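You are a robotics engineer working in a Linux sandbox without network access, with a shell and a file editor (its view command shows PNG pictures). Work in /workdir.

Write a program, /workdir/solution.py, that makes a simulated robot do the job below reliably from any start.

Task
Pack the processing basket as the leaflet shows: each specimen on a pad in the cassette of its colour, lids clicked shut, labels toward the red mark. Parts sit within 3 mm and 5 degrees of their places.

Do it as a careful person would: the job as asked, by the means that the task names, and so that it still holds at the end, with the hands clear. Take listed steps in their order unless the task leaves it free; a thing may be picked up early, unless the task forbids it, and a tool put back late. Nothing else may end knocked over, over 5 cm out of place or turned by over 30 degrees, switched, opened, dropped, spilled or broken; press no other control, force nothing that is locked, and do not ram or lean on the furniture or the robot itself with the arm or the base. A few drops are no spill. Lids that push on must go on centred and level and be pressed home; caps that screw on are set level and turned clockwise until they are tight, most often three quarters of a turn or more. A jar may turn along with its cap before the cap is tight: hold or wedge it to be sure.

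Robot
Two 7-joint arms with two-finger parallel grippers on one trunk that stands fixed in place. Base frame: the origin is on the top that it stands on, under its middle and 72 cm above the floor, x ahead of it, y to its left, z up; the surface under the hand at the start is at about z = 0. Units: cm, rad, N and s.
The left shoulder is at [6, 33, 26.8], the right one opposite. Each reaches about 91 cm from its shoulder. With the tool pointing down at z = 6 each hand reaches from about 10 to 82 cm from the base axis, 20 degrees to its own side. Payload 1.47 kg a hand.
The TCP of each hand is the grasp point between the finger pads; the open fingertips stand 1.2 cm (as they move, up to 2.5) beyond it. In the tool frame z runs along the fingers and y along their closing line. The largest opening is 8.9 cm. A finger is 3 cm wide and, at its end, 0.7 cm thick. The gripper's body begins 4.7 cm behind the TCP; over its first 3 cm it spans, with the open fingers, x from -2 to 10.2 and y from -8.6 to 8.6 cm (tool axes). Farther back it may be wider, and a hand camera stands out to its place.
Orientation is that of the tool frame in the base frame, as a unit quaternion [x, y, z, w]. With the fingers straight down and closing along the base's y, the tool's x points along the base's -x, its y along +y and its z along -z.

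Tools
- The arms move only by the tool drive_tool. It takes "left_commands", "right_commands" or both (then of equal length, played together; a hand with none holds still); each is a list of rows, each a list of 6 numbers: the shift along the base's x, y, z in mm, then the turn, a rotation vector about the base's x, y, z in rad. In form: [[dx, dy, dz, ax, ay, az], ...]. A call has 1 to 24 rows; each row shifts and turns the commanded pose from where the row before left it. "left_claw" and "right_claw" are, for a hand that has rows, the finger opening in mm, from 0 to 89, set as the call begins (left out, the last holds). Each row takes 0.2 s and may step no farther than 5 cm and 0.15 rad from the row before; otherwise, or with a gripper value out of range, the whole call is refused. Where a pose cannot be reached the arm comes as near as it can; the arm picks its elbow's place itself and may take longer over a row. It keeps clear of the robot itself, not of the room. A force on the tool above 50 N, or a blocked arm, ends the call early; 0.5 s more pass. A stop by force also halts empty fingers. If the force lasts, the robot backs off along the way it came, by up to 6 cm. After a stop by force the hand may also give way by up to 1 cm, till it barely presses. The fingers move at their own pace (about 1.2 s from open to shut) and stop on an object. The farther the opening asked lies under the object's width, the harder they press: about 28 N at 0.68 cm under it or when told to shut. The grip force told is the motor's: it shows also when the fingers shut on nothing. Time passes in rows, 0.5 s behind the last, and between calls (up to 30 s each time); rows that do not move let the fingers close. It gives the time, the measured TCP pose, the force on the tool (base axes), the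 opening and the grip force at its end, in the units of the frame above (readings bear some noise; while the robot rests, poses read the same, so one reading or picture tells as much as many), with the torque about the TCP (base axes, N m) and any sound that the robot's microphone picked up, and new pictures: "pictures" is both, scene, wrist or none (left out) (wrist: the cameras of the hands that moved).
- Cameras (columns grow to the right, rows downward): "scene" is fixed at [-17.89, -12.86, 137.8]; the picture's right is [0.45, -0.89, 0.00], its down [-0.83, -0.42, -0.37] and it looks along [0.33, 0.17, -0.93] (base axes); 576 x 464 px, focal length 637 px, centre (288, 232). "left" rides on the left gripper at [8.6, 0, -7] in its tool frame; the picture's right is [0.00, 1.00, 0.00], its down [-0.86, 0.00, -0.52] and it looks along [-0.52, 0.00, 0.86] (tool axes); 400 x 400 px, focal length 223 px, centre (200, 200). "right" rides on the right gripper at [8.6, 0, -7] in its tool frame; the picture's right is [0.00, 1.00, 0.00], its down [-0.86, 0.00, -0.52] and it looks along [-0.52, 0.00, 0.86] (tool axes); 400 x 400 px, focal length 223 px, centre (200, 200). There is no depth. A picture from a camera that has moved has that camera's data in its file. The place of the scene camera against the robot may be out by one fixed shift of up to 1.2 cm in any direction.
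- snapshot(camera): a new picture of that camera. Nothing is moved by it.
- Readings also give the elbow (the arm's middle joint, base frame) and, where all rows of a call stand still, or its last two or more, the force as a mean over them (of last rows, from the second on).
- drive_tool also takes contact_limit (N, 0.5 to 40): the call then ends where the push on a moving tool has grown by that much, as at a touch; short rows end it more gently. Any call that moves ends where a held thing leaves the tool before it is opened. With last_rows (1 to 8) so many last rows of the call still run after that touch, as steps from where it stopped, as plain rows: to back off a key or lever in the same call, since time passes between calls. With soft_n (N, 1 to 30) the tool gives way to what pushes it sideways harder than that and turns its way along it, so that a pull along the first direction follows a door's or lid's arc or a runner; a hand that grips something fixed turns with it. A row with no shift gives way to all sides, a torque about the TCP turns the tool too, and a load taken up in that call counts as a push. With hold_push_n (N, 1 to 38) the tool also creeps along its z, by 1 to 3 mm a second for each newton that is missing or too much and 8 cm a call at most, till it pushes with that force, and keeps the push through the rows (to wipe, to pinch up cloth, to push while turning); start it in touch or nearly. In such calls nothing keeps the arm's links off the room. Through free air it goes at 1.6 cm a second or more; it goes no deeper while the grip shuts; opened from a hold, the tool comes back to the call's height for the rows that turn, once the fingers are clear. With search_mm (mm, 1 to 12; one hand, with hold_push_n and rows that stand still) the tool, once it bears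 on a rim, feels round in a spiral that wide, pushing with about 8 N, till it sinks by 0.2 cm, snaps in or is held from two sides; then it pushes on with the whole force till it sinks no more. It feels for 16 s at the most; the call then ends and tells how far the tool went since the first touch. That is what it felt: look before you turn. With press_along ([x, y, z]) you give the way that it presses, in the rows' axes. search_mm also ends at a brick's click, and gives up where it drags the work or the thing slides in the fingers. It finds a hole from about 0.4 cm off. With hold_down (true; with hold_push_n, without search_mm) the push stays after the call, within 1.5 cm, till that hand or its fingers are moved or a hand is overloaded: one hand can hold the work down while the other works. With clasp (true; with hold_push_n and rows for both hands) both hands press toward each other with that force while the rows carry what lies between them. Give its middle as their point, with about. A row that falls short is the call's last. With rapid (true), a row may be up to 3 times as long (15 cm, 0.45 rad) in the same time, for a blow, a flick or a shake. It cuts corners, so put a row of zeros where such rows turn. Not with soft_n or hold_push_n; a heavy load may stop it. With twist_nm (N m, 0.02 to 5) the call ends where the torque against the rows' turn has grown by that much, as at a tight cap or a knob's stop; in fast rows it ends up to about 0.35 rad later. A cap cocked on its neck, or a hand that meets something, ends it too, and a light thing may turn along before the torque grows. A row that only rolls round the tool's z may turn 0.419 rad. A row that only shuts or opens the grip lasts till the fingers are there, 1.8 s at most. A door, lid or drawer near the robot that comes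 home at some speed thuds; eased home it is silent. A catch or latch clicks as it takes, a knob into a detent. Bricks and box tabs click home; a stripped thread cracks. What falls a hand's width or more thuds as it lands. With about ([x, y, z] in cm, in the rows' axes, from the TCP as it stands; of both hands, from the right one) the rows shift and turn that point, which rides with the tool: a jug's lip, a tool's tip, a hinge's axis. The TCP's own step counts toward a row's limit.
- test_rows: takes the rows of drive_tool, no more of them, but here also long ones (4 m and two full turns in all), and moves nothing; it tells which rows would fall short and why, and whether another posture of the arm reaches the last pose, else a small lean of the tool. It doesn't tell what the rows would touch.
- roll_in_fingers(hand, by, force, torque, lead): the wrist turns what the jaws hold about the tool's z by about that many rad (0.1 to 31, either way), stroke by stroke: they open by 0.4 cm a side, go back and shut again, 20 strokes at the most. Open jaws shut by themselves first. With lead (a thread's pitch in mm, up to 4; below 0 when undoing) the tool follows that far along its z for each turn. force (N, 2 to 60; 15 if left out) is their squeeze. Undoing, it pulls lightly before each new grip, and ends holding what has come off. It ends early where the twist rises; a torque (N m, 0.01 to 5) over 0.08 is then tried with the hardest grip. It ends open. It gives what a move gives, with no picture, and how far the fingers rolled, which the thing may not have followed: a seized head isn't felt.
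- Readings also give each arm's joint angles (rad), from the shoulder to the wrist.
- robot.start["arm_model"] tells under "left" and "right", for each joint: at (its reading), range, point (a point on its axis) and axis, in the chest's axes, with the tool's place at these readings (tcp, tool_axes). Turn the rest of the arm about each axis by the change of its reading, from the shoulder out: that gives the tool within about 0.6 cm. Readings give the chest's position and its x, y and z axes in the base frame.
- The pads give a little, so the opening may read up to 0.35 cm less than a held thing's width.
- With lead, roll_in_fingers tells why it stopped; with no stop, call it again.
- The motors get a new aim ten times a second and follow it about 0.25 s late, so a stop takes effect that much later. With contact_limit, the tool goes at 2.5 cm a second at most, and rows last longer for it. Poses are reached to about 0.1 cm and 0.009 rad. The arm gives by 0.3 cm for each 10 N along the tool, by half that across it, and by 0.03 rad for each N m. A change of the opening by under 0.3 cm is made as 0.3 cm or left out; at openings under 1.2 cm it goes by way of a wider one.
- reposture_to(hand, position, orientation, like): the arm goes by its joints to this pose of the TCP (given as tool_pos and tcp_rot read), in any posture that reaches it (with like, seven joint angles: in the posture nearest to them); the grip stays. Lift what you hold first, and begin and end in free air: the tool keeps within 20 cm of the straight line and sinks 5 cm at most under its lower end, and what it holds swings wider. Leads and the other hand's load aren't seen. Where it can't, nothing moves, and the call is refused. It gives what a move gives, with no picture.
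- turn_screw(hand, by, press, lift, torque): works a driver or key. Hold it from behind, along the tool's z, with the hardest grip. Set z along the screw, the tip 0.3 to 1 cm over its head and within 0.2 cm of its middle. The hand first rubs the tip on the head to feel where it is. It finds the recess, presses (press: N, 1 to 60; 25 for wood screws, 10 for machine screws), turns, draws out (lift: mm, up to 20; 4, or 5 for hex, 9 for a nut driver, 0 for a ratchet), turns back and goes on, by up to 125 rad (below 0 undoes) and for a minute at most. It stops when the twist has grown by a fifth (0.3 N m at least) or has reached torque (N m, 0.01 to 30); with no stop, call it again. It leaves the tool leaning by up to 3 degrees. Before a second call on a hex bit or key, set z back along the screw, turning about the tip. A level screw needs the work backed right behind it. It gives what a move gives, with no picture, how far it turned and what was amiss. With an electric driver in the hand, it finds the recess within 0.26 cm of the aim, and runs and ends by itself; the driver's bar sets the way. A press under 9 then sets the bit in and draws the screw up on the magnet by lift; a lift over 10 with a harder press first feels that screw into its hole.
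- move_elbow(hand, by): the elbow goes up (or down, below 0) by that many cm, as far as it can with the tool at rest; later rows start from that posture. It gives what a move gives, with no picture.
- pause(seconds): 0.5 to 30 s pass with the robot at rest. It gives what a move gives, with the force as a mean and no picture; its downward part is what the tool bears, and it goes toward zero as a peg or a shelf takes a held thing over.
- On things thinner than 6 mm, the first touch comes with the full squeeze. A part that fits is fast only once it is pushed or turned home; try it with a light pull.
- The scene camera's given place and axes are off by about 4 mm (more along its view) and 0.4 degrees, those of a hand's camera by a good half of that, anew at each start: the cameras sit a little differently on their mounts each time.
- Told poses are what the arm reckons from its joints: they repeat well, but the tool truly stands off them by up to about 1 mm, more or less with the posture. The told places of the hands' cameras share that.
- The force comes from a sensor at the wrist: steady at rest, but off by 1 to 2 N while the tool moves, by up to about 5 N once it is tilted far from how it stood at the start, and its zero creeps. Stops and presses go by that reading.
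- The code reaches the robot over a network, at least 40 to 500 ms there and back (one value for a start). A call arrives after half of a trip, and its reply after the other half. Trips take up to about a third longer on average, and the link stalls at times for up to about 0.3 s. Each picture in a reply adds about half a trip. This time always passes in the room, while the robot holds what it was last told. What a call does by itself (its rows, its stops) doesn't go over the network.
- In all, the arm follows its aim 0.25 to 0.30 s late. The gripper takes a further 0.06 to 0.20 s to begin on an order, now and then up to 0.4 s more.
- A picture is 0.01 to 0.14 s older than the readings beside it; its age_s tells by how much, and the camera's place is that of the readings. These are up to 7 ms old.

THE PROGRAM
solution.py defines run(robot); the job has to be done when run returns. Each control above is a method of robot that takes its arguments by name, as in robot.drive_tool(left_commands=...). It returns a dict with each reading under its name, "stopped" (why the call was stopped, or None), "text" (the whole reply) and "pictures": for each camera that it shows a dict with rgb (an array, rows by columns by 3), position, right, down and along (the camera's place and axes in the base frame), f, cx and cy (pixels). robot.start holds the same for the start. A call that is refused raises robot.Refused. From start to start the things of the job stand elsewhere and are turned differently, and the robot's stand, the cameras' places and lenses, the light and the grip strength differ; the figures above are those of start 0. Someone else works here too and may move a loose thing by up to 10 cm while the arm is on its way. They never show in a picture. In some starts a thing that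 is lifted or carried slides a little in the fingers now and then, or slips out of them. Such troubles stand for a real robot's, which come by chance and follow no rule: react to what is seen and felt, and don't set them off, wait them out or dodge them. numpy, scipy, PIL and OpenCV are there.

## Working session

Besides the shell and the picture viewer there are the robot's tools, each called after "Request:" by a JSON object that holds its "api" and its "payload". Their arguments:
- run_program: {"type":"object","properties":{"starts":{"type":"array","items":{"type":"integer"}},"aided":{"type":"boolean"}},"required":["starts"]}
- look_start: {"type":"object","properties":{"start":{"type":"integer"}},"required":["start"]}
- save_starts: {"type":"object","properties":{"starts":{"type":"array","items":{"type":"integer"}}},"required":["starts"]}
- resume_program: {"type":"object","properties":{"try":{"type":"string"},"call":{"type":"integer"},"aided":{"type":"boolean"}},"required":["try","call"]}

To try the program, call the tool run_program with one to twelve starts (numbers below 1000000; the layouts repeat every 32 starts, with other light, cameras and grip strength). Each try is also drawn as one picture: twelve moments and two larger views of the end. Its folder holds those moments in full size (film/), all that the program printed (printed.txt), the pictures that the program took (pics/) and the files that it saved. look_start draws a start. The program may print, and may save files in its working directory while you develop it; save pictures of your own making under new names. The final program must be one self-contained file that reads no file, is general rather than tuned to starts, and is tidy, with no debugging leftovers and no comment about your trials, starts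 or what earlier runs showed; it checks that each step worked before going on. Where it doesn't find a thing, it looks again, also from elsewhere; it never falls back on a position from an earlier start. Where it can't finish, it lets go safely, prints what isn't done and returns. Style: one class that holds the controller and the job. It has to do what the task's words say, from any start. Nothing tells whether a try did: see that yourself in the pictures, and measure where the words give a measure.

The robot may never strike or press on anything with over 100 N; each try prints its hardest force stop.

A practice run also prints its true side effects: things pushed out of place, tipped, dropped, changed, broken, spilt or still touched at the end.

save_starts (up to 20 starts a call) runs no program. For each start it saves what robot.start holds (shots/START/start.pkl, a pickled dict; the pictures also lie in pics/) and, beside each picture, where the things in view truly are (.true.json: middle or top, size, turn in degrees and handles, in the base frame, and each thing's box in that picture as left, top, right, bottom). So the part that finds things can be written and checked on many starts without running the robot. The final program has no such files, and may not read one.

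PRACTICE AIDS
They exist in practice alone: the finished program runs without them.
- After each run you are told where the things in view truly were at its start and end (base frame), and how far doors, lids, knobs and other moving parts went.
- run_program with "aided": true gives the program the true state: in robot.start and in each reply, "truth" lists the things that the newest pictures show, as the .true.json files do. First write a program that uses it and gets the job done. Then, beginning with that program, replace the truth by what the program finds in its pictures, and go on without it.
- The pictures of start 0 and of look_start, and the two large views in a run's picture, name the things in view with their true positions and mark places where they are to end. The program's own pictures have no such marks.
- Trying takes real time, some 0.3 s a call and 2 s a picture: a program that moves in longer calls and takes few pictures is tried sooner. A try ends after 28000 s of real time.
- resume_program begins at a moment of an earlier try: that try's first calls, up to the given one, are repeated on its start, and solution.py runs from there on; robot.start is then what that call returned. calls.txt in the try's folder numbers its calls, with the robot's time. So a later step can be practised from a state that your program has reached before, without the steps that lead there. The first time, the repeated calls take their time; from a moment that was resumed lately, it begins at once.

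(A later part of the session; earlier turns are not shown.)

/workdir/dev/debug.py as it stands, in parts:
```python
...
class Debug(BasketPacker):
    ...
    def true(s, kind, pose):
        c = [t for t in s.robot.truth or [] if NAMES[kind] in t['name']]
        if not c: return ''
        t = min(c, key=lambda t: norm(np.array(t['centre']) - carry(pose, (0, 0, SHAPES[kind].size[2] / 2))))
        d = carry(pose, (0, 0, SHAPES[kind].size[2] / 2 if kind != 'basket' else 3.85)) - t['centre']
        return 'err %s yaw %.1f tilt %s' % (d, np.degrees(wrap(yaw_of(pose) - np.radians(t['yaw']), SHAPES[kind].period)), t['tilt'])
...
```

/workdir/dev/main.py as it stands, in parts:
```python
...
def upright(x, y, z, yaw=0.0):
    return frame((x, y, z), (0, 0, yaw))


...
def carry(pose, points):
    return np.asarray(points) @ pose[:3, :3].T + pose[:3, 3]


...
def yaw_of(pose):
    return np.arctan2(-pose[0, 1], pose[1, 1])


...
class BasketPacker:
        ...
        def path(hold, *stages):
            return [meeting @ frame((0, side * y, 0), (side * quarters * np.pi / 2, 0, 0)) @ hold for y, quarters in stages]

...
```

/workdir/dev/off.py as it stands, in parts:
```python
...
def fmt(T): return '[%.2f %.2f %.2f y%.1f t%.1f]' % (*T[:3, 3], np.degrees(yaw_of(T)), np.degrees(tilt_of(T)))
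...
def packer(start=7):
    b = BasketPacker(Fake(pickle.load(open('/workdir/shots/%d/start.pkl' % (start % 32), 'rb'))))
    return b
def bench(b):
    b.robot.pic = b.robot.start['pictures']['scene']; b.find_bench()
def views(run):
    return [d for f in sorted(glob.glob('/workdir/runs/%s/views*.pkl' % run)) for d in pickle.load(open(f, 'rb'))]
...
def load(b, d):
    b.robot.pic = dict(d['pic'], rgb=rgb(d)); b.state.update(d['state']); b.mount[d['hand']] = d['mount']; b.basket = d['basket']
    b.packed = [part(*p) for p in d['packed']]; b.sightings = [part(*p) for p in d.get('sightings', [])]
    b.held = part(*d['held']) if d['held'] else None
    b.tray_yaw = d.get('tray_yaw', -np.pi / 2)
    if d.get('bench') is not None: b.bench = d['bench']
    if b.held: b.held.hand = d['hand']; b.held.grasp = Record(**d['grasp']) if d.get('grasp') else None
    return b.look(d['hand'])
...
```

View /tmp/a.png

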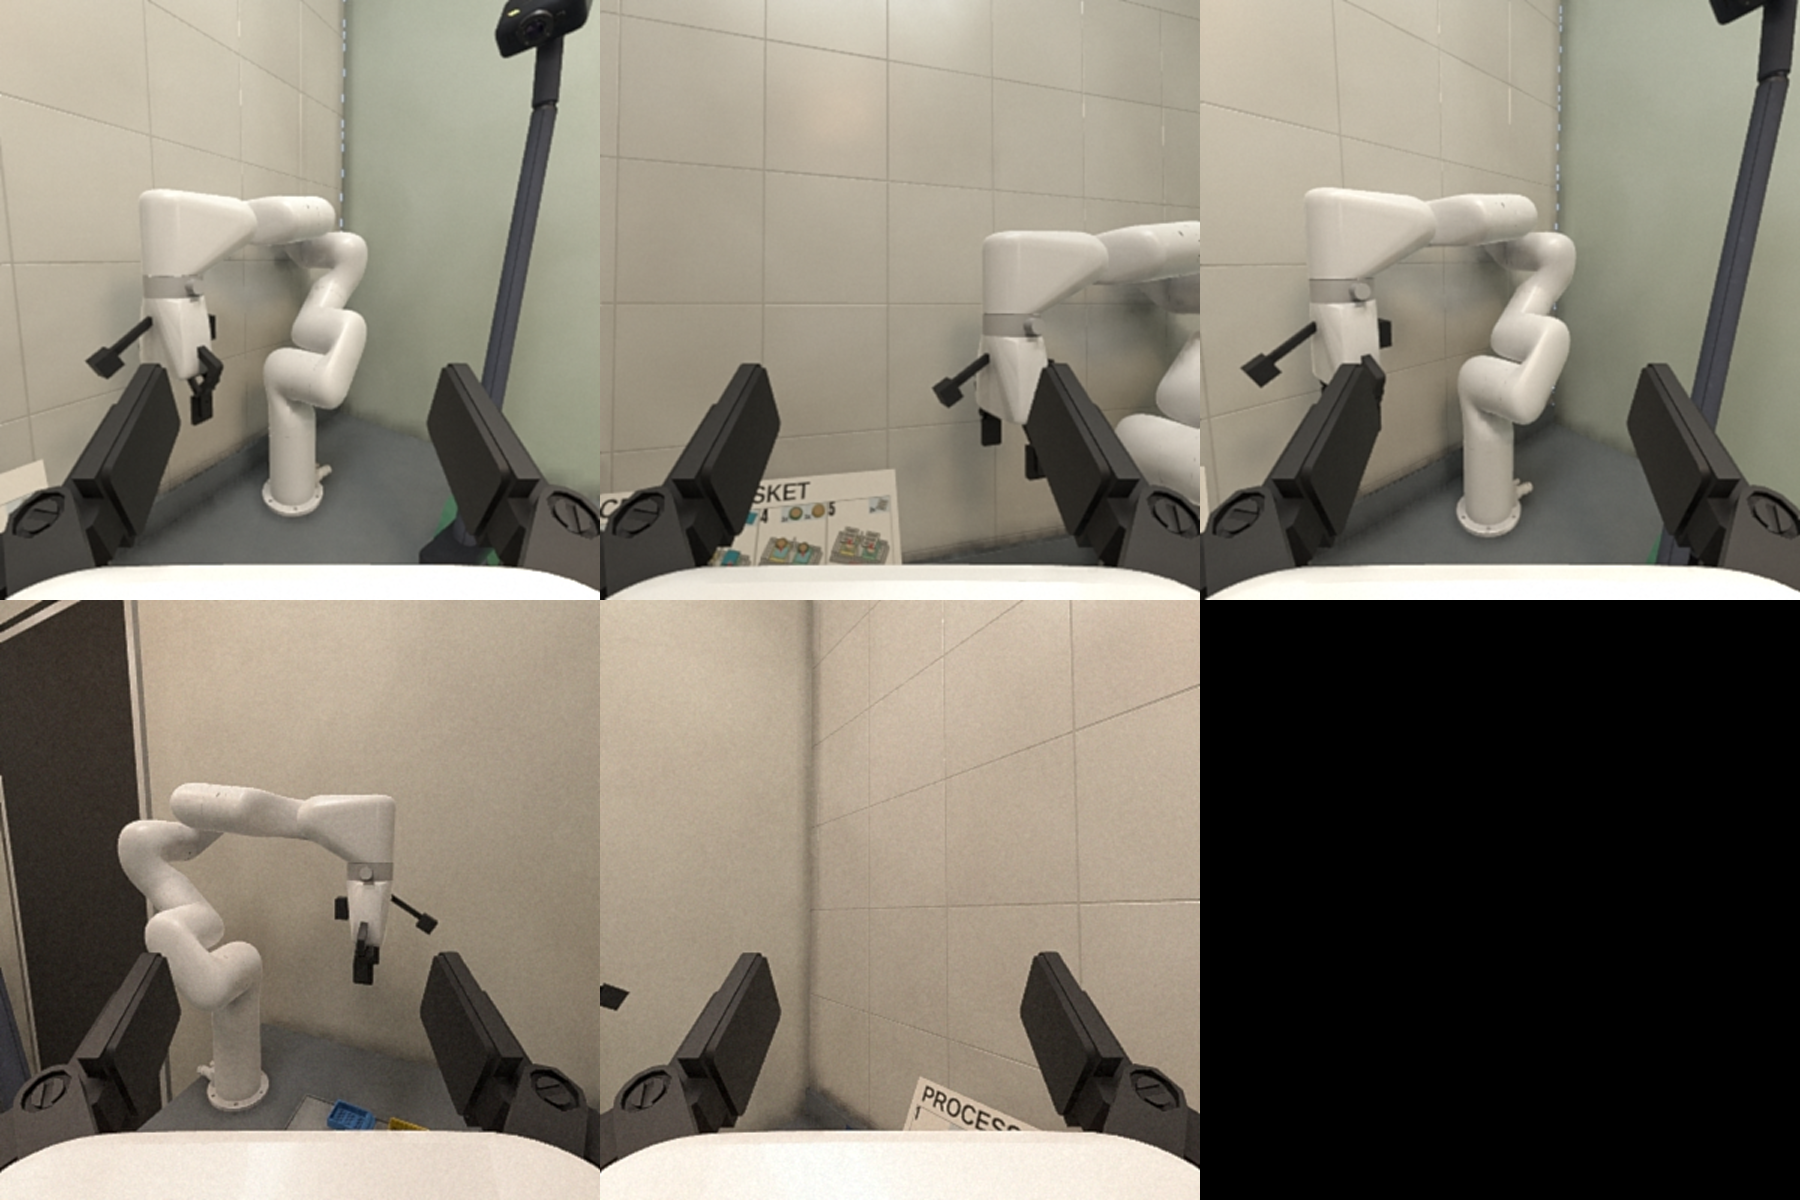

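```bash
cd /workdir; cat > /tmp/t.py <<'E'
import sys,re,glob,json; sys.path.insert(0,'/workdir/dev')
from off import *
def floor(v,u,w,z=0):
    r=v.eye[:3,:3]@inv(v.lens)@[u/1.5,w/1.5,1]; return v.eye[:3,3]+r*(z-v.eye[2,3])/r[2]
for s,pts in ((57,((1,345,418),(1,250,455),(1,140,510),(1,430,458),(2,320,562),(2,440,548),(3,355,425),(3,160,530))),(44,((1,265,422),(1,420,466),(2,210,488),(2,280,527)))):
    b=packer(s); V=views('023_start%d'%s); B=V[1]['bench']; print(s,fmt(B))
    for i,u,w in pts:
        p=floor(load(b,V[i]),u,w); print(i,p,carry(inv(B),p))
# truth frames of all layouts
for s in range(32):
    T=json.load(open(glob.glob('/workdir/shots/%d/pics/*scene*.true.json'%s)[0]))
    T=T if isinstance(T,list) else T.get('things',T)
    g=lambda n:[t for t in T if n in t['name']]
    b=packer(s); bench(b)
    t=g('upper tier') or g('basket cover'); 
    if not t: print(s,'none'); continue
    F=upright(*t[0]['centre'][:2],0,np.radians(t[0]['yaw']+90)) @ upright(0 if g('upper tier') else 10.3,0,0)
    print(s,'bench in tier',fmt(inv(F)@b.bench),'bases in bench',carry(inv(b.bench),[(6,33,0),(6,-33,0)])[:,:2].round(0).tolist(),'yaw %.0f'%np.degrees(yaw_of(b.bench)))
E
python3 /tmp/t.py
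```

```text
57 [53.03 18.86 0.00 y-78.9 t0.0]
1 [-26.22 -49.2    0.  ] [ 51.53 -90.87   0.  ]
1 [  6.53 -49.95   0.  ] [ 58.57 -58.88   0.  ]
1 [ 32.75 -46.93   0.  ] [ 60.66 -32.57   0.  ]
1 [-28.37 -21.84   0.  ] [ 24.26 -87.71   0.  ]
2 [ 41.42 -45.61   0.  ] [ 61.02 -23.81   0.  ]
2 [ 17.23 -49.28  -0.  ] [ 59.97 -48.25  -0.  ]
3 [-27.49 -51.9    0.  ] [ 53.93 -92.64   0.  ]
3 [ 28.64 -40.49   0.  ] [ 53.54 -35.36   0.  ]
44 [26.68 -2.63 0.00 y-5.0 t0.0]
1 [-2.27 58.57  0.  ] [-34.16  58.46   0.  ]
1 [40.14 56.41  0.  ] [ 8.28 59.99  0.  ]
2 [86.66 65.86  0.  ] [53.79 73.45  0.  ]
2 [88.77 39.69  0.  ] [58.17 47.57  0.  ]
0 bench in tier [-20.58 -19.52 0.00 y-2.4 t0.0] bases in bench [[-17.0, 13.0], [-13.0, -53.0]] yaw -3
1 bench in tier [-20.31 -19.85 0.00 y-1.2 t0.0] bases in bench [[-17.0, 28.0], [-23.0, -38.0]] yaw 5
2 bench in tier [-19.91 -19.87 0.00 y-1.1 t0.0] bases in bench [[-15.0, 22.0], [-18.0, -44.0]] yaw 3
3 bench in tier [-19.84 -19.56 0.00 y-0.6 t0.0] bases in bench [[-13.0, 16.0], [-22.0, -50.0]] yaw 7
4 bench in tier [-21.29 -18.56 0.00 y-1.3 t0.0] bases in bench [[-18.0, 26.0], [-14.0, -40.0]] yaw -3
5 bench in tier [-19.87 -20.28 0.00 y1.0 t0.0] bases in bench [[-14.0, 20.0], [-18.0, -46.0]] yaw 3
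6 bench in tier [-20.54 -18.37 0.00 y-1.0 t0.0] bases in bench [[-22.0, 27.0], [-14.0, -39.0]] yaw -7
7 bench in tier [-21.07 -22.36 0.00 y-2.0 t0.0] bases in bench [[-16.0, 22.0], [-14.0, -44.0]] yaw -2
8 bench in tier [-18.94 -25.00 0.00 y-1.3 t0.0] bases in bench [[-21.0, 32.0], [-18.0, -34.0]] yaw -2
9 bench in tier [-17.34 -18.65 0.00 y6.1 t0.0] bases in bench [[-24.0, 33.0], [-18.0, -32.0]] yaw -5
10 bench in tier [-21.14 -19.55 0.00 y-0.6 t0.0] bases in bench [[-17.0, 28.0], [-15.0, -38.0]] yaw -2
11 bench in tier [-21.26 -15.10 0.00 y-2.8 t0.0] bases in bench [[-19.0, 15.0], [-14.0, -50.0]] yaw -5
12 bench in tier [-19.42 -22.58 0.00 y-2.7 t0.0] bases in bench [[-22.0, 37.0], [-18.0, -29.0]] yaw -4
13 bench in tier [-20.60 -19.83 0.00 y-4.8 t0.0] bases in bench [[-16.0, 28.0], [-23.0, -37.0]] yaw 6
14 bench in tier [-17.46 -22.51 0.00 y-5.0 t0.0] bases in bench [[-29.0, 20.0], [-14.0, -44.0]] yaw -13
15 bench in tier [-20.32 -19.00 0.00 y-1.0 t0.0] bases in bench [[-18.0, 17.0], [-16.0, -49.0]] yaw -2
16 bench in tier [-22.23 -19.32 0.00 y-2.9 t0.0] bases in bench [[-14.0, 27.0], [-18.0, -38.0]] yaw 3
17 bench in tier [-21.36 -20.05 0.00 y-0.4 t0.0] bases in bench [[-15.0, 25.0], [-13.0, -41.0]] yaw -1
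18 bench in tier [-20.46 -20.04 0.00 y-1.2 t0.0] bases in bench [[-16.0, 25.0], [-18.0, -41.0]] yaw 2
19 bench in tier [-20.71 -19.55 0.00 y-0.6 t0.0] bases in bench [[-20.0, 32.0], [-17.0, -34.0]] yaw -3
20 bench in tier [-20.14 -22.62 0.00 y-1.5 t0.0] bases in bench [[-21.0, 25.0], [-19.0, -41.0]] yaw -1
21 bench in tier [-18.93 -20.78 0.00 y3.8 t0.0] bases in bench [[-24.0, 33.0], [-18.0, -33.0]] yaw -5
22 bench in tier [-20.67 -15.67 0.00 y-1.5 t0.0] bases in bench [[-23.0, 32.0], [-13.0, -33.0]] yaw -9
23 bench in tier [-21.52 -21.10 0.00 y-0.7 t0.0] bases in bench [[-22.0, 21.0], [-13.0, -45.0]] yaw -8
24 bench in tier [-20.60 -15.98 0.00 y-1.8 t0.0] bases in bench [[-23.0, 23.0], [-14.0, -42.0]] yaw -8
25 bench in tier [-19.91 -17.92 0.00 y-1.9 t0.0] bases in bench [[-23.0, -46.0], [41.0, -59.0]] yaw -79
26 bench in tier [-19.68 -23.36 0.00 y-2.5 t0.0] bases in bench [[-18.0, 32.0], [-23.0, -34.0]] yaw 5
27 bench in tier [-20.61 -20.67 0.00 y-2.1 t0.0] bases in bench [[-17.0, 27.0], [-18.0, -39.0]] yaw 1
28 bench in tier [-20.50 -20.50 0.00 y-2.2 t0.0] bases in bench [[-18.0, 27.0], [-16.0, -39.0]] yaw -2
29 bench in tier [-20.93 -19.58 0.00 y-0.2 t0.0] bases in bench [[-17.0, 28.0], [-21.0, -38.0]] yaw 3
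30 bench in tier [-20.01 -19.60 0.00 y0.4 t0.0] bases in bench [[-19.0, 21.0], [-17.0, -45.0]] yaw -2
31 bench in tier [-19.31 -16.75 0.00 y1.0 t0.0] bases in bench [[-23.0, 25.0], [-15.0, -41.0]] yaw -7
```

```bash
cd /workdir && wc -l dev/main.py && sed -n 1,480p dev/main.py
```

```text
1377 dev/main.py
"""Packs the processing basket: two tiers of cassettes, each with pad, specimen and lid, then the cover.

Lengths are in cm, angles in rad. A pose is a 4x4 matrix; a part's frame lies in the middle of its underside.
"""
from contextlib import contextmanager, suppress
from itertools import islice, product, tee
from types import SimpleNamespace as Record

import cv2
import numpy as np
from numpy.linalg import inv, norm
from scipy.optimize import least_squares
from scipy.spatial.transform import Rotation


def frame(shift=(0, 0, 0), turn=(0, 0, 0)):
    pose = np.eye(4)
    pose[:3, :3] = cv2.Rodrigues(np.array(turn, float))[0]
    pose[:3, 3] = shift
    return pose


def upright(x, y, z, yaw=0.0):
    return frame((x, y, z), (0, 0, yaw))


def raised(pose, dz):
    return upright(0, 0, dz) @ pose


def at_height(pose, z):
    return raised(pose, z - pose[2, 3])


def levelled(pose):
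    return upright(*pose[:3, 3], yaw_of(pose))


def carry(pose, points):
    return np.asarray(points) @ pose[:3, :3].T + pose[:3, 3]


def turn_of(pose):
    return Rotation.from_matrix(pose[:3, :3]).as_rotvec()


def yaw_of(pose):
    return np.arctan2(-pose[0, 1], pose[1, 1])


def lean_of(tool):
    return turn_of(inv(levelled(tool) @ DOWN) @ tool)


def tilt_of(pose):
    return np.arccos(min(1.0, abs(pose[2, 2])))


def apart(a, b):
    return norm(a[:2, 3] - b[:2, 3])


def distinct(matches, gap):
    """The (score, pose) matches that have no better one within the gap, the best first."""
    best = []
    for score, pose in sorted(matches, key=lambda match: -match[0]):
        if all(apart(pose, other) > gap for _, other in best):
            best.append((score, pose))
    return best


def wrap(angle, period=2 * np.pi):
    return (angle + period / 2) % period - period / 2


def finger_tip(opening):
    """How far the fingertips stand beyond the TCP: the fingers swing on 5.5 cm links."""
    return np.sqrt(5.5 ** 2 - (opening / 2 - 0.89) ** 2) - 3.0


def pierce(pose, boxes, points, rays):
    """For each box and each ray from a point: at which multiples of the ray it enters and leaves the box."""
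    crossings = (boxes.reshape(-1, 1, 3, 2) - carry(inv(pose), points)[..., None]) / (rays @ pose[:3, :3] + 1e-9)[..., None]
    return crossings.min(3).max(2), crossings.max(3).min(2)


def mirrored(*boxes):
    """Boxes (x0, x1, y0, y1, z0, z1) with their mirror images in x and y."""
    return sorted({(*sorted((a * x0, a * x1)), *sorted((b * y0, b * y1)), z0, z1)
                   for x0, x1, y0, y1, z0, z1 in boxes for a in (1, -1) for b in (1, -1)})


def holes(z):
    return [(side * (1.8 + 0.95 * i), 0.95 * j, z, 0.185, 0.185)
            for side in (-1, 1) for i in range(8) for j in range(-3, 4)]


def slots(y, z):
    return [(0.4 * i - 1.8, y + 1.8 * j, z, 0.075, 0.65) for i in range(10) for j in (-1, 0, 1)]


def rack(z):
    """Floor, walls and ribs of a tier whose floor lies at z."""
    return mirrored((-9.4, 9.4, -4.15, 4.15, z - 0.3, z - 0.02), (-9.4, 9.4, 3.85, 4.15, z, z + 2.25),
                    (9.1, 9.4, -4.15, 4.15, z, z + 2.25), (1.1, 1.4, 2.65, 3.85, z, z + 1.3),
                    (6.8, 7.1, 2.65, 3.85, z, z + 1.3))


def shape(size, solids, marks=(), hull=(), cell=0.2, step=6, period=np.pi):
    """solids hide what lies behind them, marks are dark (x, y, z, half x, half y), hull gives the coloured outline;
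    cell and step (degrees) set the grain of the coarse search, period is the turn after which it fits again."""
    return Record(size=np.array(size), solids=np.array(solids), marks=np.reshape(marks, (-1, 5)),
                  hull=np.reshape(hull, (-1, 3)), cell=cell, step=np.radians(step), period=period)


CASSETTE_SIDE = ((3.75, 0), (3.75, 1.7), (-2.45, 1.7), (-3.75, 0.35), (-3.75, 0))
SHAPES = {
    'basket': shape((18.8, 8.3, 4.0), rack(1.8) + mirrored((-0.35, 0.35, 2.35, 3.05, 1.8, 7.7)), holes(1.8),
                    cell=0.95 / 8, step=2),
    'tier': shape((18.8, 8.3, 2.6), rack(0.3), holes(0.3), cell=0.95 / 8, step=2),
    'cover': shape((18.8, 8.3, 2.8), [(-9.4, 9.4, -4.15, 4.15, 0, 0.28), (-2, 2, -0.65, 0.65, 0.3, 2.8)], holes(0.3),
                   cell=0.95 / 8, step=2),
    'cassette': shape((5.2, 7.5, 1.7),
                      [(2.3, 2.6, -2.45, 3.75, 0, 1.7), (-2.6, -2.3, -2.45, 3.75, 0, 1.7),
                       (-2.6, 2.6, 3.45, 3.75, 0, 1.7), (-2.6, 2.6, -2.45, -2.15, 0, 1.7),
                       (-2.6, 2.6, -3.1, -2.45, 0, 1.0), (-2.6, 2.6, -3.75, 3.75, 0, 0.18)], slots(0.65, 0.2),
                      [(x, y, z) for x in (-2.6, 2.6) for y, z in CASSETTE_SIDE], period=2 * np.pi),
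    'lid': shape((5.2, 6.2, 0.6), [(-2.6, 2.6, -3.1, 3.1, 0.2, 0.58)], slots(0, 0.63), cell=0.1, step=3),
    'pad': shape((4.4, 5.4, 0.4), [(-2.2, 2.2, -2.7, 2.7, 0, 0.4)],
                 hull=[(x, y, z) for x in (-2.2, 2.2) for y in (-2.7, 2.7) for z in (0.12, 0.4)]),
    'specimen': shape((3.8, 3.8, 0.7), [(-1.7, 1.7, -1.7, 1.7, 0, 0.7)],
                      hull=[(1.87 * np.cos(a), 1.87 * np.sin(a), z) for a in np.arange(24) * np.pi / 12
                            for z in (0, 0.7)], step=360, period=2 * np.pi),
    'upturned cassette': shape((5.2, 7.5, 1.7), [(-2.6, 2.6, -3.75, 3.75, 0, 1.7)],
                               hull=[(x, y, 1.7 - z) for x in (-2.6, 2.6) for y, z in CASSETTE_SIDE]),
    'upturned lid': shape((5.2, 6.2, 0.3), [(-2.6, 2.6, -3.1, 3.1, 0, 0.3)],
                          hull=[(x, y, 0.3) for x in (-2.6, 2.6) for y in (-3.1, 3.1)]),
}
UPTURNED = {'cassette': 'upturned cassette', 'lid': 'upturned lid'}

# Hue (typical, from, to) and saturation (from, to).
COLOURS = {'orange': (24, 8, 36, 0.5, 2), 'yellow': (48, 36, 72, 0.45, 2), 'green': (135, 75, 168, 0.22, 2),
           'teal': (191, 170, 203, 0.3, 2), 'blue': (214, 203, 240, 0.28, 2), 'red': (358, 335, 372, 0.4, 2),
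           'tan': (28, 8, 50, 0.17, 0.56)}

# across: the tool's yaw on the part; width and length of what the fingers hold; tips: fingertip height over the
# underside; room: extra opening to come down with; squeeze: opening asked under the width; rests: heights of the
# table, a tray and the part's own stand; entry: height over its place where it is still clear of the basket;
# play: height under which it has gone in; press: height of the face to press or slide it home by.
GRIPS = {
    'cassette': Record(across=np.pi / 2, width=5.2, length=7.5, tips=0.7, room=0.7, squeeze=0.7, rests=(0, 0.4),
                       entry=2.9, play=1.1, press=0.2),
    'pad': Record(across=np.pi / 2, width=4.4, length=5.4, tips=0.15, room=1.0, squeeze=0.5, rests=(0, 0.4, 1.1),
                  entry=1.3, play=0.3, press=0.4),
    'specimen': Record(across=np.pi / 2, width=3.8, length=3.8, tips=0.25, room=1.2, squeeze=0.35,
                       rests=(0, 0.4, 0.9), entry=1.3, play=0.3, press=0.7),
    'lid': Record(across=np.pi / 2, width=5.2, length=6.2, tips=0.22, room=1.0, squeeze=0.7, rests=(0, 0.4, 1.1),
                  entry=1.3, play=0.3, press=0.7),
    'tier': Record(across=0, width=8.3, length=18.8, tips=1.1, room=0.6, squeeze=0.7, rests=(0, 0.4),
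                   entry=4.6, play=3.0, press=0.3),
    'cover': Record(across=0, width=1.3, length=4.0, tips=1.1, room=1.4, squeeze=0.7, rests=(0, 0.4),
                    entry=2.0, play=0.7, press=2.8),
    'upturned cassette': Record(across=np.pi / 2, width=5.2, length=7.5, tips=0.7, room=1.0, squeeze=0.7, rests=(0, 0.4)),
    'upturned lid': Record(across=np.pi / 2, width=5.2, length=6.2, tips=0.05, room=1.0, squeeze=0.7, rests=(0, 0.4, 1.1)),
}
INLAYS = ('pad', 'specimen')
PLATES = ('tier', 'cover')

# The leaflet's steps: kind, colour, and x and z of the place in the basket, whose red mark lies at -y.
# For what goes into or onto a cassette, z counts from that cassette's underside.
LEAFLET = [step
           for floor, colours, plate in ((1.8, ('yellow', 'green'), ('tier', None, 0, 4.0)),
                                         (4.3, ('blue', 'orange'), ('cover', None, 0, 6.6)))
           for step in [(kind, {'pad': 'teal', 'lid': None}.get(kind, colour), x, z)
                        for kind, z in (('cassette', floor), ('pad', 0.27), ('specimen', 0.67), ('lid', 1.4))
                        for colour, x in zip(colours, (-4.1, 4.1))] + [plate]]
CAVITY_Y = 0.65

HANDS = ('left', 'right')
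DOWN = frame(turn=(0, np.pi, 0))
FLANK = ((0.7, 0), (1.1, 2.5), (1.5, 3.6), (2, 4.3), (2.6, 4.9), (3.2, 5.5), (3.8, 5.8))  # finger's back: out, up
NUDGES = [(0, 0)] + [(0.085 * ring * np.sin(a), 0.085 * ring * np.cos(a))
                     for ring in (1, 2) for half in np.arange(3 * ring) * np.pi / 3 / ring for a in (half, half + np.pi)]
TRAVEL_Z = 13.0
LEVEL = (1.0, 1.0, 0.06, 0.004, 0.004, 0.1)  # slack of a fit for what stands level at a known height
LOOSE = (1.0, 1.0, 0.6, 0.1, 0.1, 0.1)
ASKEW = (1.0, 1.0, 1.0, 0.3, 0.3, 0.3)


def part(kind, colour=None, pose=np.eye(4), astray=False, stuck=False):
    """astray: it may lie at any height and slant near the pose; stuck: it would not go home from there;
    spots: where each hand could put it down."""
    return Record(kind=kind, colour=colour, shape=SHAPES[kind], pose=pose, astray=astray, stuck=stuck, spots={})


class Setback(Exception):
    """A step did not work."""


class BasketPacker:
    def __init__(self, robot):
        self.robot = robot
        self.state = dict(robot.start)
        self.arms = robot.start['arm_model']
        self.aim = {hand: self.tool(hand) for hand in HANDS}
        self.mount = {hand: np.eye(4) for hand in HANDS}
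        self.parked = set()
        self.held = None                # the part in the fingers; its pose is in the tool frame
        self.clicked = False            # whether the part last taken has snapped home
        self.bench = None
        self.basket = None
        self.packed = [part('basket')]  # poses in the basket's frame, from the bottom up
        self.sightings = []             # loose parts as last seen
        self.tray_yaw = 0.0

    # ------------------------------------------------------------------ kinematics

    @staticmethod
    def other(hand):
        return HANDS[hand == 'left']

    def tool(self, hand):
        return frame(self.state[hand + '_tool_pos'], Rotation.from_quat(self.state[hand + '_tcp_rot']).as_rotvec())

    def width(self, hand):
        return self.state[hand + '_width']

    def joints(self, hand):
        return np.array(self.state[hand + '_joint angles'])

    def polar(self, hand, pose):
        """Distance and bearing of a pose from the hand's shoulder."""
        x, y = pose[:2, 3] - self.arms[hand]['point'][0][:2]
        return np.hypot(x, y), np.arctan2(y, x)

    def outward(self, hand, distance, bearing, z):
        """The tool pointing down at a place about the shoulder, its camera away from it."""
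        x, y, _ = self.arms[hand]['point'][0]
        return upright(x, y, z, bearing) @ upright(distance, 0, 0, np.pi) @ DOWN

    def twist(self, hand, pose):
        return wrap(yaw_of(pose) - self.polar(hand, pose)[1] - np.pi)

    def roll_sense(self, hand):
        arm = self.arms[hand]
        return -np.sign(np.dot(arm['axis'][6], arm['tool_axes'][2]))

    def forward(self, hand, joints):
        arm = self.arms[hand]
        link, points, axes = frame(self.state['chest position']), [], []
        for point, axis, angle in zip(arm['point'], arm['axis'], joints - arm['at']):
            points.append(carry(link, point))
            axes.append(link[:3, :3] @ axis)
            link = link @ frame(point, np.multiply(axis, angle)) @ frame(np.negative(point))
        tool = frame(arm['tcp'])
        tool[:3, :3] = np.transpose(arm['tool_axes'])
        return link @ tool, np.array(points), np.array(axes)

    def inverse(self, hand, pose, joints):
        """Joint angles for the pose near the given ones, or None.
        With the wrist turned over the elbow is drawn to one side, which keeps the forearm's roll off its end."""
        low, high = np.transpose(self.arms[hand]['range']) + [[0.02], [-0.02]]
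        joints = np.clip(joints, low, high)
        distance, bearing = self.polar(hand, pose)
        aside = upright(0, 0, 0, bearing)[:3, 1] * self.wrist(joints) * self.roll_sense(hand)
        for count in range(40):
            tool, points, axes = self.forward(hand, joints)
            lack = 10 - distance / 9 - (points[3] - points[0]) @ aside
            error = np.r_[(pose - tool)[:3, 3] / 30, turn_of(pose @ inv(tool)), lack / 30]
            if abs(error[:6]).max() < 2e-3:
                return joints
            elbow = np.cross(axes, points[3] - points) @ aside * (np.arange(7) < 3) * (count < 7)
            jacobian = np.c_[np.cross(axes, tool[:3, 3] - points) / 30, axes, elbow / 30].T
            for _ in range(2):
                step = jacobian.T @ np.linalg.solve(jacobian @ jacobian.T + 1e-4 * np.eye(7), error)
                jacobian = jacobian * ~((joints <= low) & (step < 0) | (joints >= high) & (step > 0))
            joints = np.clip(joints + step / max(1, 2 * abs(step).max()), low, high)
        return None

    def posture(self, hand, pose, wrist):
        """Joint angles with the elbow up, or None. wrist is 0 for the usual posture and 1 or -1 for those
        with the wrist turned over, which reach closer to the shoulder."""
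        sense, (distance, bearing) = self.roll_sense(hand), self.polar(hand, pose)
        aside = wrist * min(distance / 13, 2.6)
        seed = (aside - sense * bearing, -0.5 * abs(wrist), -aside, 2.3, 2.6 * wrist, -0.8 if wrist else 0.8)
        roll = wrap(sense * (yaw_of(pose) - yaw_of(self.forward(hand, np.r_[seed, 0])[0])))
        for last in (roll, -roll)[:1 + (abs(roll) > 2.7)]:
            joints = self.inverse(hand, pose, seed + (last,))
            if joints is not None and self.wrist(joints) == wrist:
                return joints
        return None

    @staticmethod
    def wrist(joints):
        return int(np.sign(joints[4])) if joints[5] < 0 else 0

    def plans(self, hand, poses):
        """(strain, joint angles at the first pose) for each posture that serves all the poses, the easiest first.
        The wrist never turns over with a part in the fingers."""
        plans, now = [], self.wrist(self.joints(hand))
        for wrist in (now,) if self.held else (0, 1, -1):
            postures = [self.posture(hand, pose, wrist) for pose in poses]
            if all(joints is not None for joints in postures):
                strain = 3 * max(abs(np.sin(joints[4] - 2.6 * wrist)) + max(0, 1.2 - joints[3]) for joints in postures)
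                plans.append((strain + 0.8 * abs(wrist) + 0.2 * (wrist != now), postures[0]))
        return sorted(plans, key=lambda plan: plan[0])

    def overhang(self, pose):
        """How far the tool or its camera stands out beyond the trays, toward the walls."""
        return max(0, (carry(inv(self.bench) @ pose, [(0, 0, 0), (10, 0, -6)])[:, :2] - (40, 43)).max())

    def crowding(self, hand, pose):
        """How near the tool comes to the robot's body, the table and the walls; its camera is best on the robot's side."""
        own, other = (self.arms[side]['point'][0][:2] for side in (hand, self.other(hand)))
        back, camera = carry(pose, [(0, y, -8.5) for y in (0, -3, 3)])[:, :2], carry(pose, (10, 0, -6))[:2]
        lowest = carry(pose, [(x, y, -4.7) for x, y in ((10, -3), (10, 3), (-3, -7), (-3, 7))])[:, 2].min()
        room = min(norm(camera - post) for post in ((0, 0), own))
        if min(norm(back - own, axis=1).min() - 12.9, norm(back[0] - other) - 18, room - 9, lowest - 2.5) < 0 \
                or pose[2, 2] > -0.6:
            return np.inf
        return ((max(0, 17 - room) + max(0, 28 - norm(back[0] - other))) / 2 + max(0, norm(back[0] - own) - 45) / 6
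                + self.overhang(pose) / 2 + norm(camera) / 50 + 6 * tilt_of(pose) ** 2)

    def strain(self, hand, *poses):
        """How awkward it is for the hand to serve the poses with one posture."""
        crowding = sum(self.crowding(hand, pose) for pose in poses)
        plans = crowding < np.inf and self.plans(hand, poses)
        return crowding + plans[0][0] if plans else np.inf

    # ------------------------------------------------------------------ motion

    @staticmethod
    def between(start, goal, step=3.5):
        """Poses along a straight line."""
        shift, turn = (goal - start)[:3, 3], turn_of(goal @ inv(start))
        count = max(1, int(np.ceil(max(norm(shift) / step, norm(turn) / 0.14))))
        return [frame(start[:3, 3] + shift * k, turn * k) @ frame(turn=turn_of(start))
                for k in np.arange(1, count + 1) / count]

    def rows(self, hand, path):
        return [np.r_[(b - a)[:3, 3] * 10, turn_of(b @ inv(a))].tolist() for a, b in zip([self.aim[hand]] + path, path)]

    def arrive(self, hand, reply, goal):
        """Takes in the reply to a move; False if it ended early."""
        self.state.update(reply)
        self.clicked |= 'snap' in (reply.get('heard') or '')
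        self.parked.discard(hand)
        whole = not reply['stopped'] and 'short' not in reply['text']
        self.aim[hand] = goal if whole and goal is not None else self.tool(hand)
        self.check_hold(hand)
        return whole

    def drive(self, hand, path, **options):
        for first in range(0, len(path), 24):
            piece = path[first:first + 24]
            reply = self.robot.drive_tool(**{hand + '_commands': self.rows(hand, piece)}, **options)
            if not self.arrive(hand, reply, None if 'hold_push_n' in options else piece[-1]):
                return False
        return True

    def move(self, hand, *goals, step=3.5):
        path = [pose for a, b in zip((self.aim[hand], *goals), goals) for pose in self.between(a, b, step)]
        if not self.drive(hand, path + path[-1:]) and self.state['stopped']:
            raise Setback(f'the {hand} hand was stopped on its way')

    def feel(self, hand, goal, step=0.15, force=3):
        """Moves slowly to the goal; True if something is touched before, twice at the same place."""
        touched = None
        while not self.drive(hand, self.between(self.aim[hand], goal, step), contact_limit=force):
            left = norm((goal - self.tool(hand))[:3, 3])
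            if touched is not None and left > touched - 0.15:
                return True
            touched = left
        return False

    def set_opening(self, hand, opening):
        if abs(self.width(hand) - min(8.9, opening)) > 0.15:
            self.drive(hand, [self.aim[hand]], **{hand + '_claw': min(89.0, opening * 10)})

    def reachable(self, hand, path):
        return not path or 'fall short' not in self.robot.test_rows(**{hand + '_commands': self.rows(hand, path)})['text']

    def swing(self, hand, joints, goal=None):
        """Goes straight by the joints; False if that is refused."""
        goal = self.forward(hand, joints)[0] if goal is None else goal
        try:
            reply = self.robot.reposture_to(hand=hand, position=goal[:3, 3].tolist(), like=joints.tolist(),
                                            orientation=Rotation.from_matrix(goal[:3, :3]).as_quat().tolist())
        except self.robot.Refused:
            return False
        if not self.arrive(hand, reply, goal):
            raise Setback(f'the {hand} hand was stopped on its way')
        return True

    def route(self, hand, start, end, depth=4):
        """Joint angles to pass between two postures, so that the tool neither tips nor sinks on its way."""
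        poses = [self.forward(hand, joints)[0] for joints in np.linspace(start, end, 5)]
        course = np.array([(*lean_of(pose), pose[2, 3]) for pose in poses])
        even = np.linspace(course[0], course[-1], 5)
        if depth and (norm((course - even)[:, :3], axis=1).max() > (0.025 if self.held else 0.1)
                      or course[:, 3].min() < even[:, 3].min() - 0.5):
            level = at_height(levelled(poses[2]), max(course[2, 3], even[2, 3])) @ DOWN @ frame(turn=even[2, :3])
            if (middle := self.inverse(hand, level, (start + end) / 2)) is not None:
                return self.route(hand, start, middle, depth - 1) + [middle] + self.route(hand, middle, end, depth - 1)
        return []

    def glide(self, hand, joints, goal=None):
        return all(self.swing(hand, way) for way in self.route(hand, self.joints(hand), joints)) \
            and self.swing(hand, joints, goal)

    def turn_wrist(self, hand, wrist):
        """Changes the wrist's posture in small steps near the shoulder, where the tool has room to swing."""
        while (now := self.wrist(self.joints(hand))) != wrist:
            gate = self.outward(hand, 22, np.clip(self.polar(hand, self.aim[hand])[1], -0.4, 0.4), TRAVEL_Z + 3)
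            ends = [self.posture(hand, gate, side) for side in (now, 0 if now else wrist)]
            if not (self.glide(hand, ends[0]) and all(self.swing(hand, joints) for joints in np.linspace(*ends, 4)[1:])):
                return False
        return True

    def stand_off(self, hand, joints):
        """For a posture that leans or is close to the shoulder, goes to an upright one in which the hand can turn."""
        pose = self.forward(hand, joints)[0]
        distance, bearing = self.polar(hand, pose)
        if distance < 20 or tilt_of(pose) > 0.3:
            clear = self.outward(hand, np.clip(distance, 23, 52), bearing, pose[2, 3])
            if (joints := self.inverse(hand, clear @ upright(0, 0, 0, -self.twist(hand, pose)), joints)) is not None:
                self.glide(hand, joints)

    def above(self, pose, least=0):
        """The tool drawn back along its axis until it is clear of everything."""
        height = TRAVEL_Z + 5 * tilt_of(pose) + 2 * bool(self.held and self.held.kind in PLATES)
        return pose @ upright(0, 0, -max(least, (height - pose[2, 3]) / np.cos(tilt_of(pose))))

    def rise(self, hand, least=0):
        goal = self.above(self.aim[hand], least)
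        if goal[2, 3] > self.aim[hand][2, 3] + 0.2:
            self.move(hand, goal)

    def travel(self, hand, goal, then=(), later=()):
        """Goes to a pose above everything, in a posture that also serves for the poses that follow then and later."""
        for _, joints in self.plans(hand, [goal, *then, *later]):
            self.rise(hand)
            if abs(joints - self.joints(hand))[4:].max() > 0.8:
                self.stand_off(hand, self.joints(hand))
                if not self.turn_wrist(hand, self.wrist(joints)):
                    continue
                self.stand_off(hand, joints)
            if self.glide(hand, joints, goal) and self.reachable(hand, list(then)):
                return True
        return False

    def park(self, hand):
        """Takes the hand as far to its own side as the walls allow."""
        if hand not in self.parked:
            side = 1 if hand == 'left' else -1
            self.travel(hand, min((self.outward(hand, 26, side * bearing, 30) for bearing in np.arange(0.5, -0.6, -0.1)),
                                  key=self.overhang))
            self.parked.add(hand)

    def make_way(self, hand):
        self.park(self.other(hand))

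    # ------------------------------------------------------------------ pictures

    def look(self, camera):
        """A white-balanced picture with maps of its dark marks and its colours."""
        picture = self.robot.snapshot(camera=camera)['pictures'][camera]
        rgb = picture['rgb'].astype('f4') + 1
        level = rgb.mean(2)
        rgb /= np.median((rgb / level[..., None])[(level > 45) & (level < 235)], 0)
        rgb = cv2.GaussianBlur(rgb, (0, 0), 0.5)
        grey = rgb.mean(2)
        band = cv2.GaussianBlur(grey, (0, 0), 3) - grey
        dark = band / np.sqrt(cv2.GaussianBlur(band ** 2, (0, 0), 5) + (2 + 0.03 * grey) ** 2)
        pale = cv2.morphologyEx(np.log(rgb.min(2) + 10), cv2.MORPH_OPEN, np.ones((13, 13)))
        maps = {'grey': grey, 'dark': np.clip(dark, -1.5, 1.5), 'white': np.maximum(2.5 * (pale - np.median(pale)), 0)}
        hue, saturation, value = cv2.split(cv2.cvtColor(cv2.GaussianBlur(rgb, (0, 0), 0.6), cv2.COLOR_RGB2HSV))
        for name, (_, low, high, least, most) in COLOURS.items():
            vivid = np.clip(np.minimum(saturation - least, most - saturation) * 10 + 0.5, 0, 1)
            maps[name] = ((hue - low) % 360 < high - low) * (value > 22) * vivid
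```

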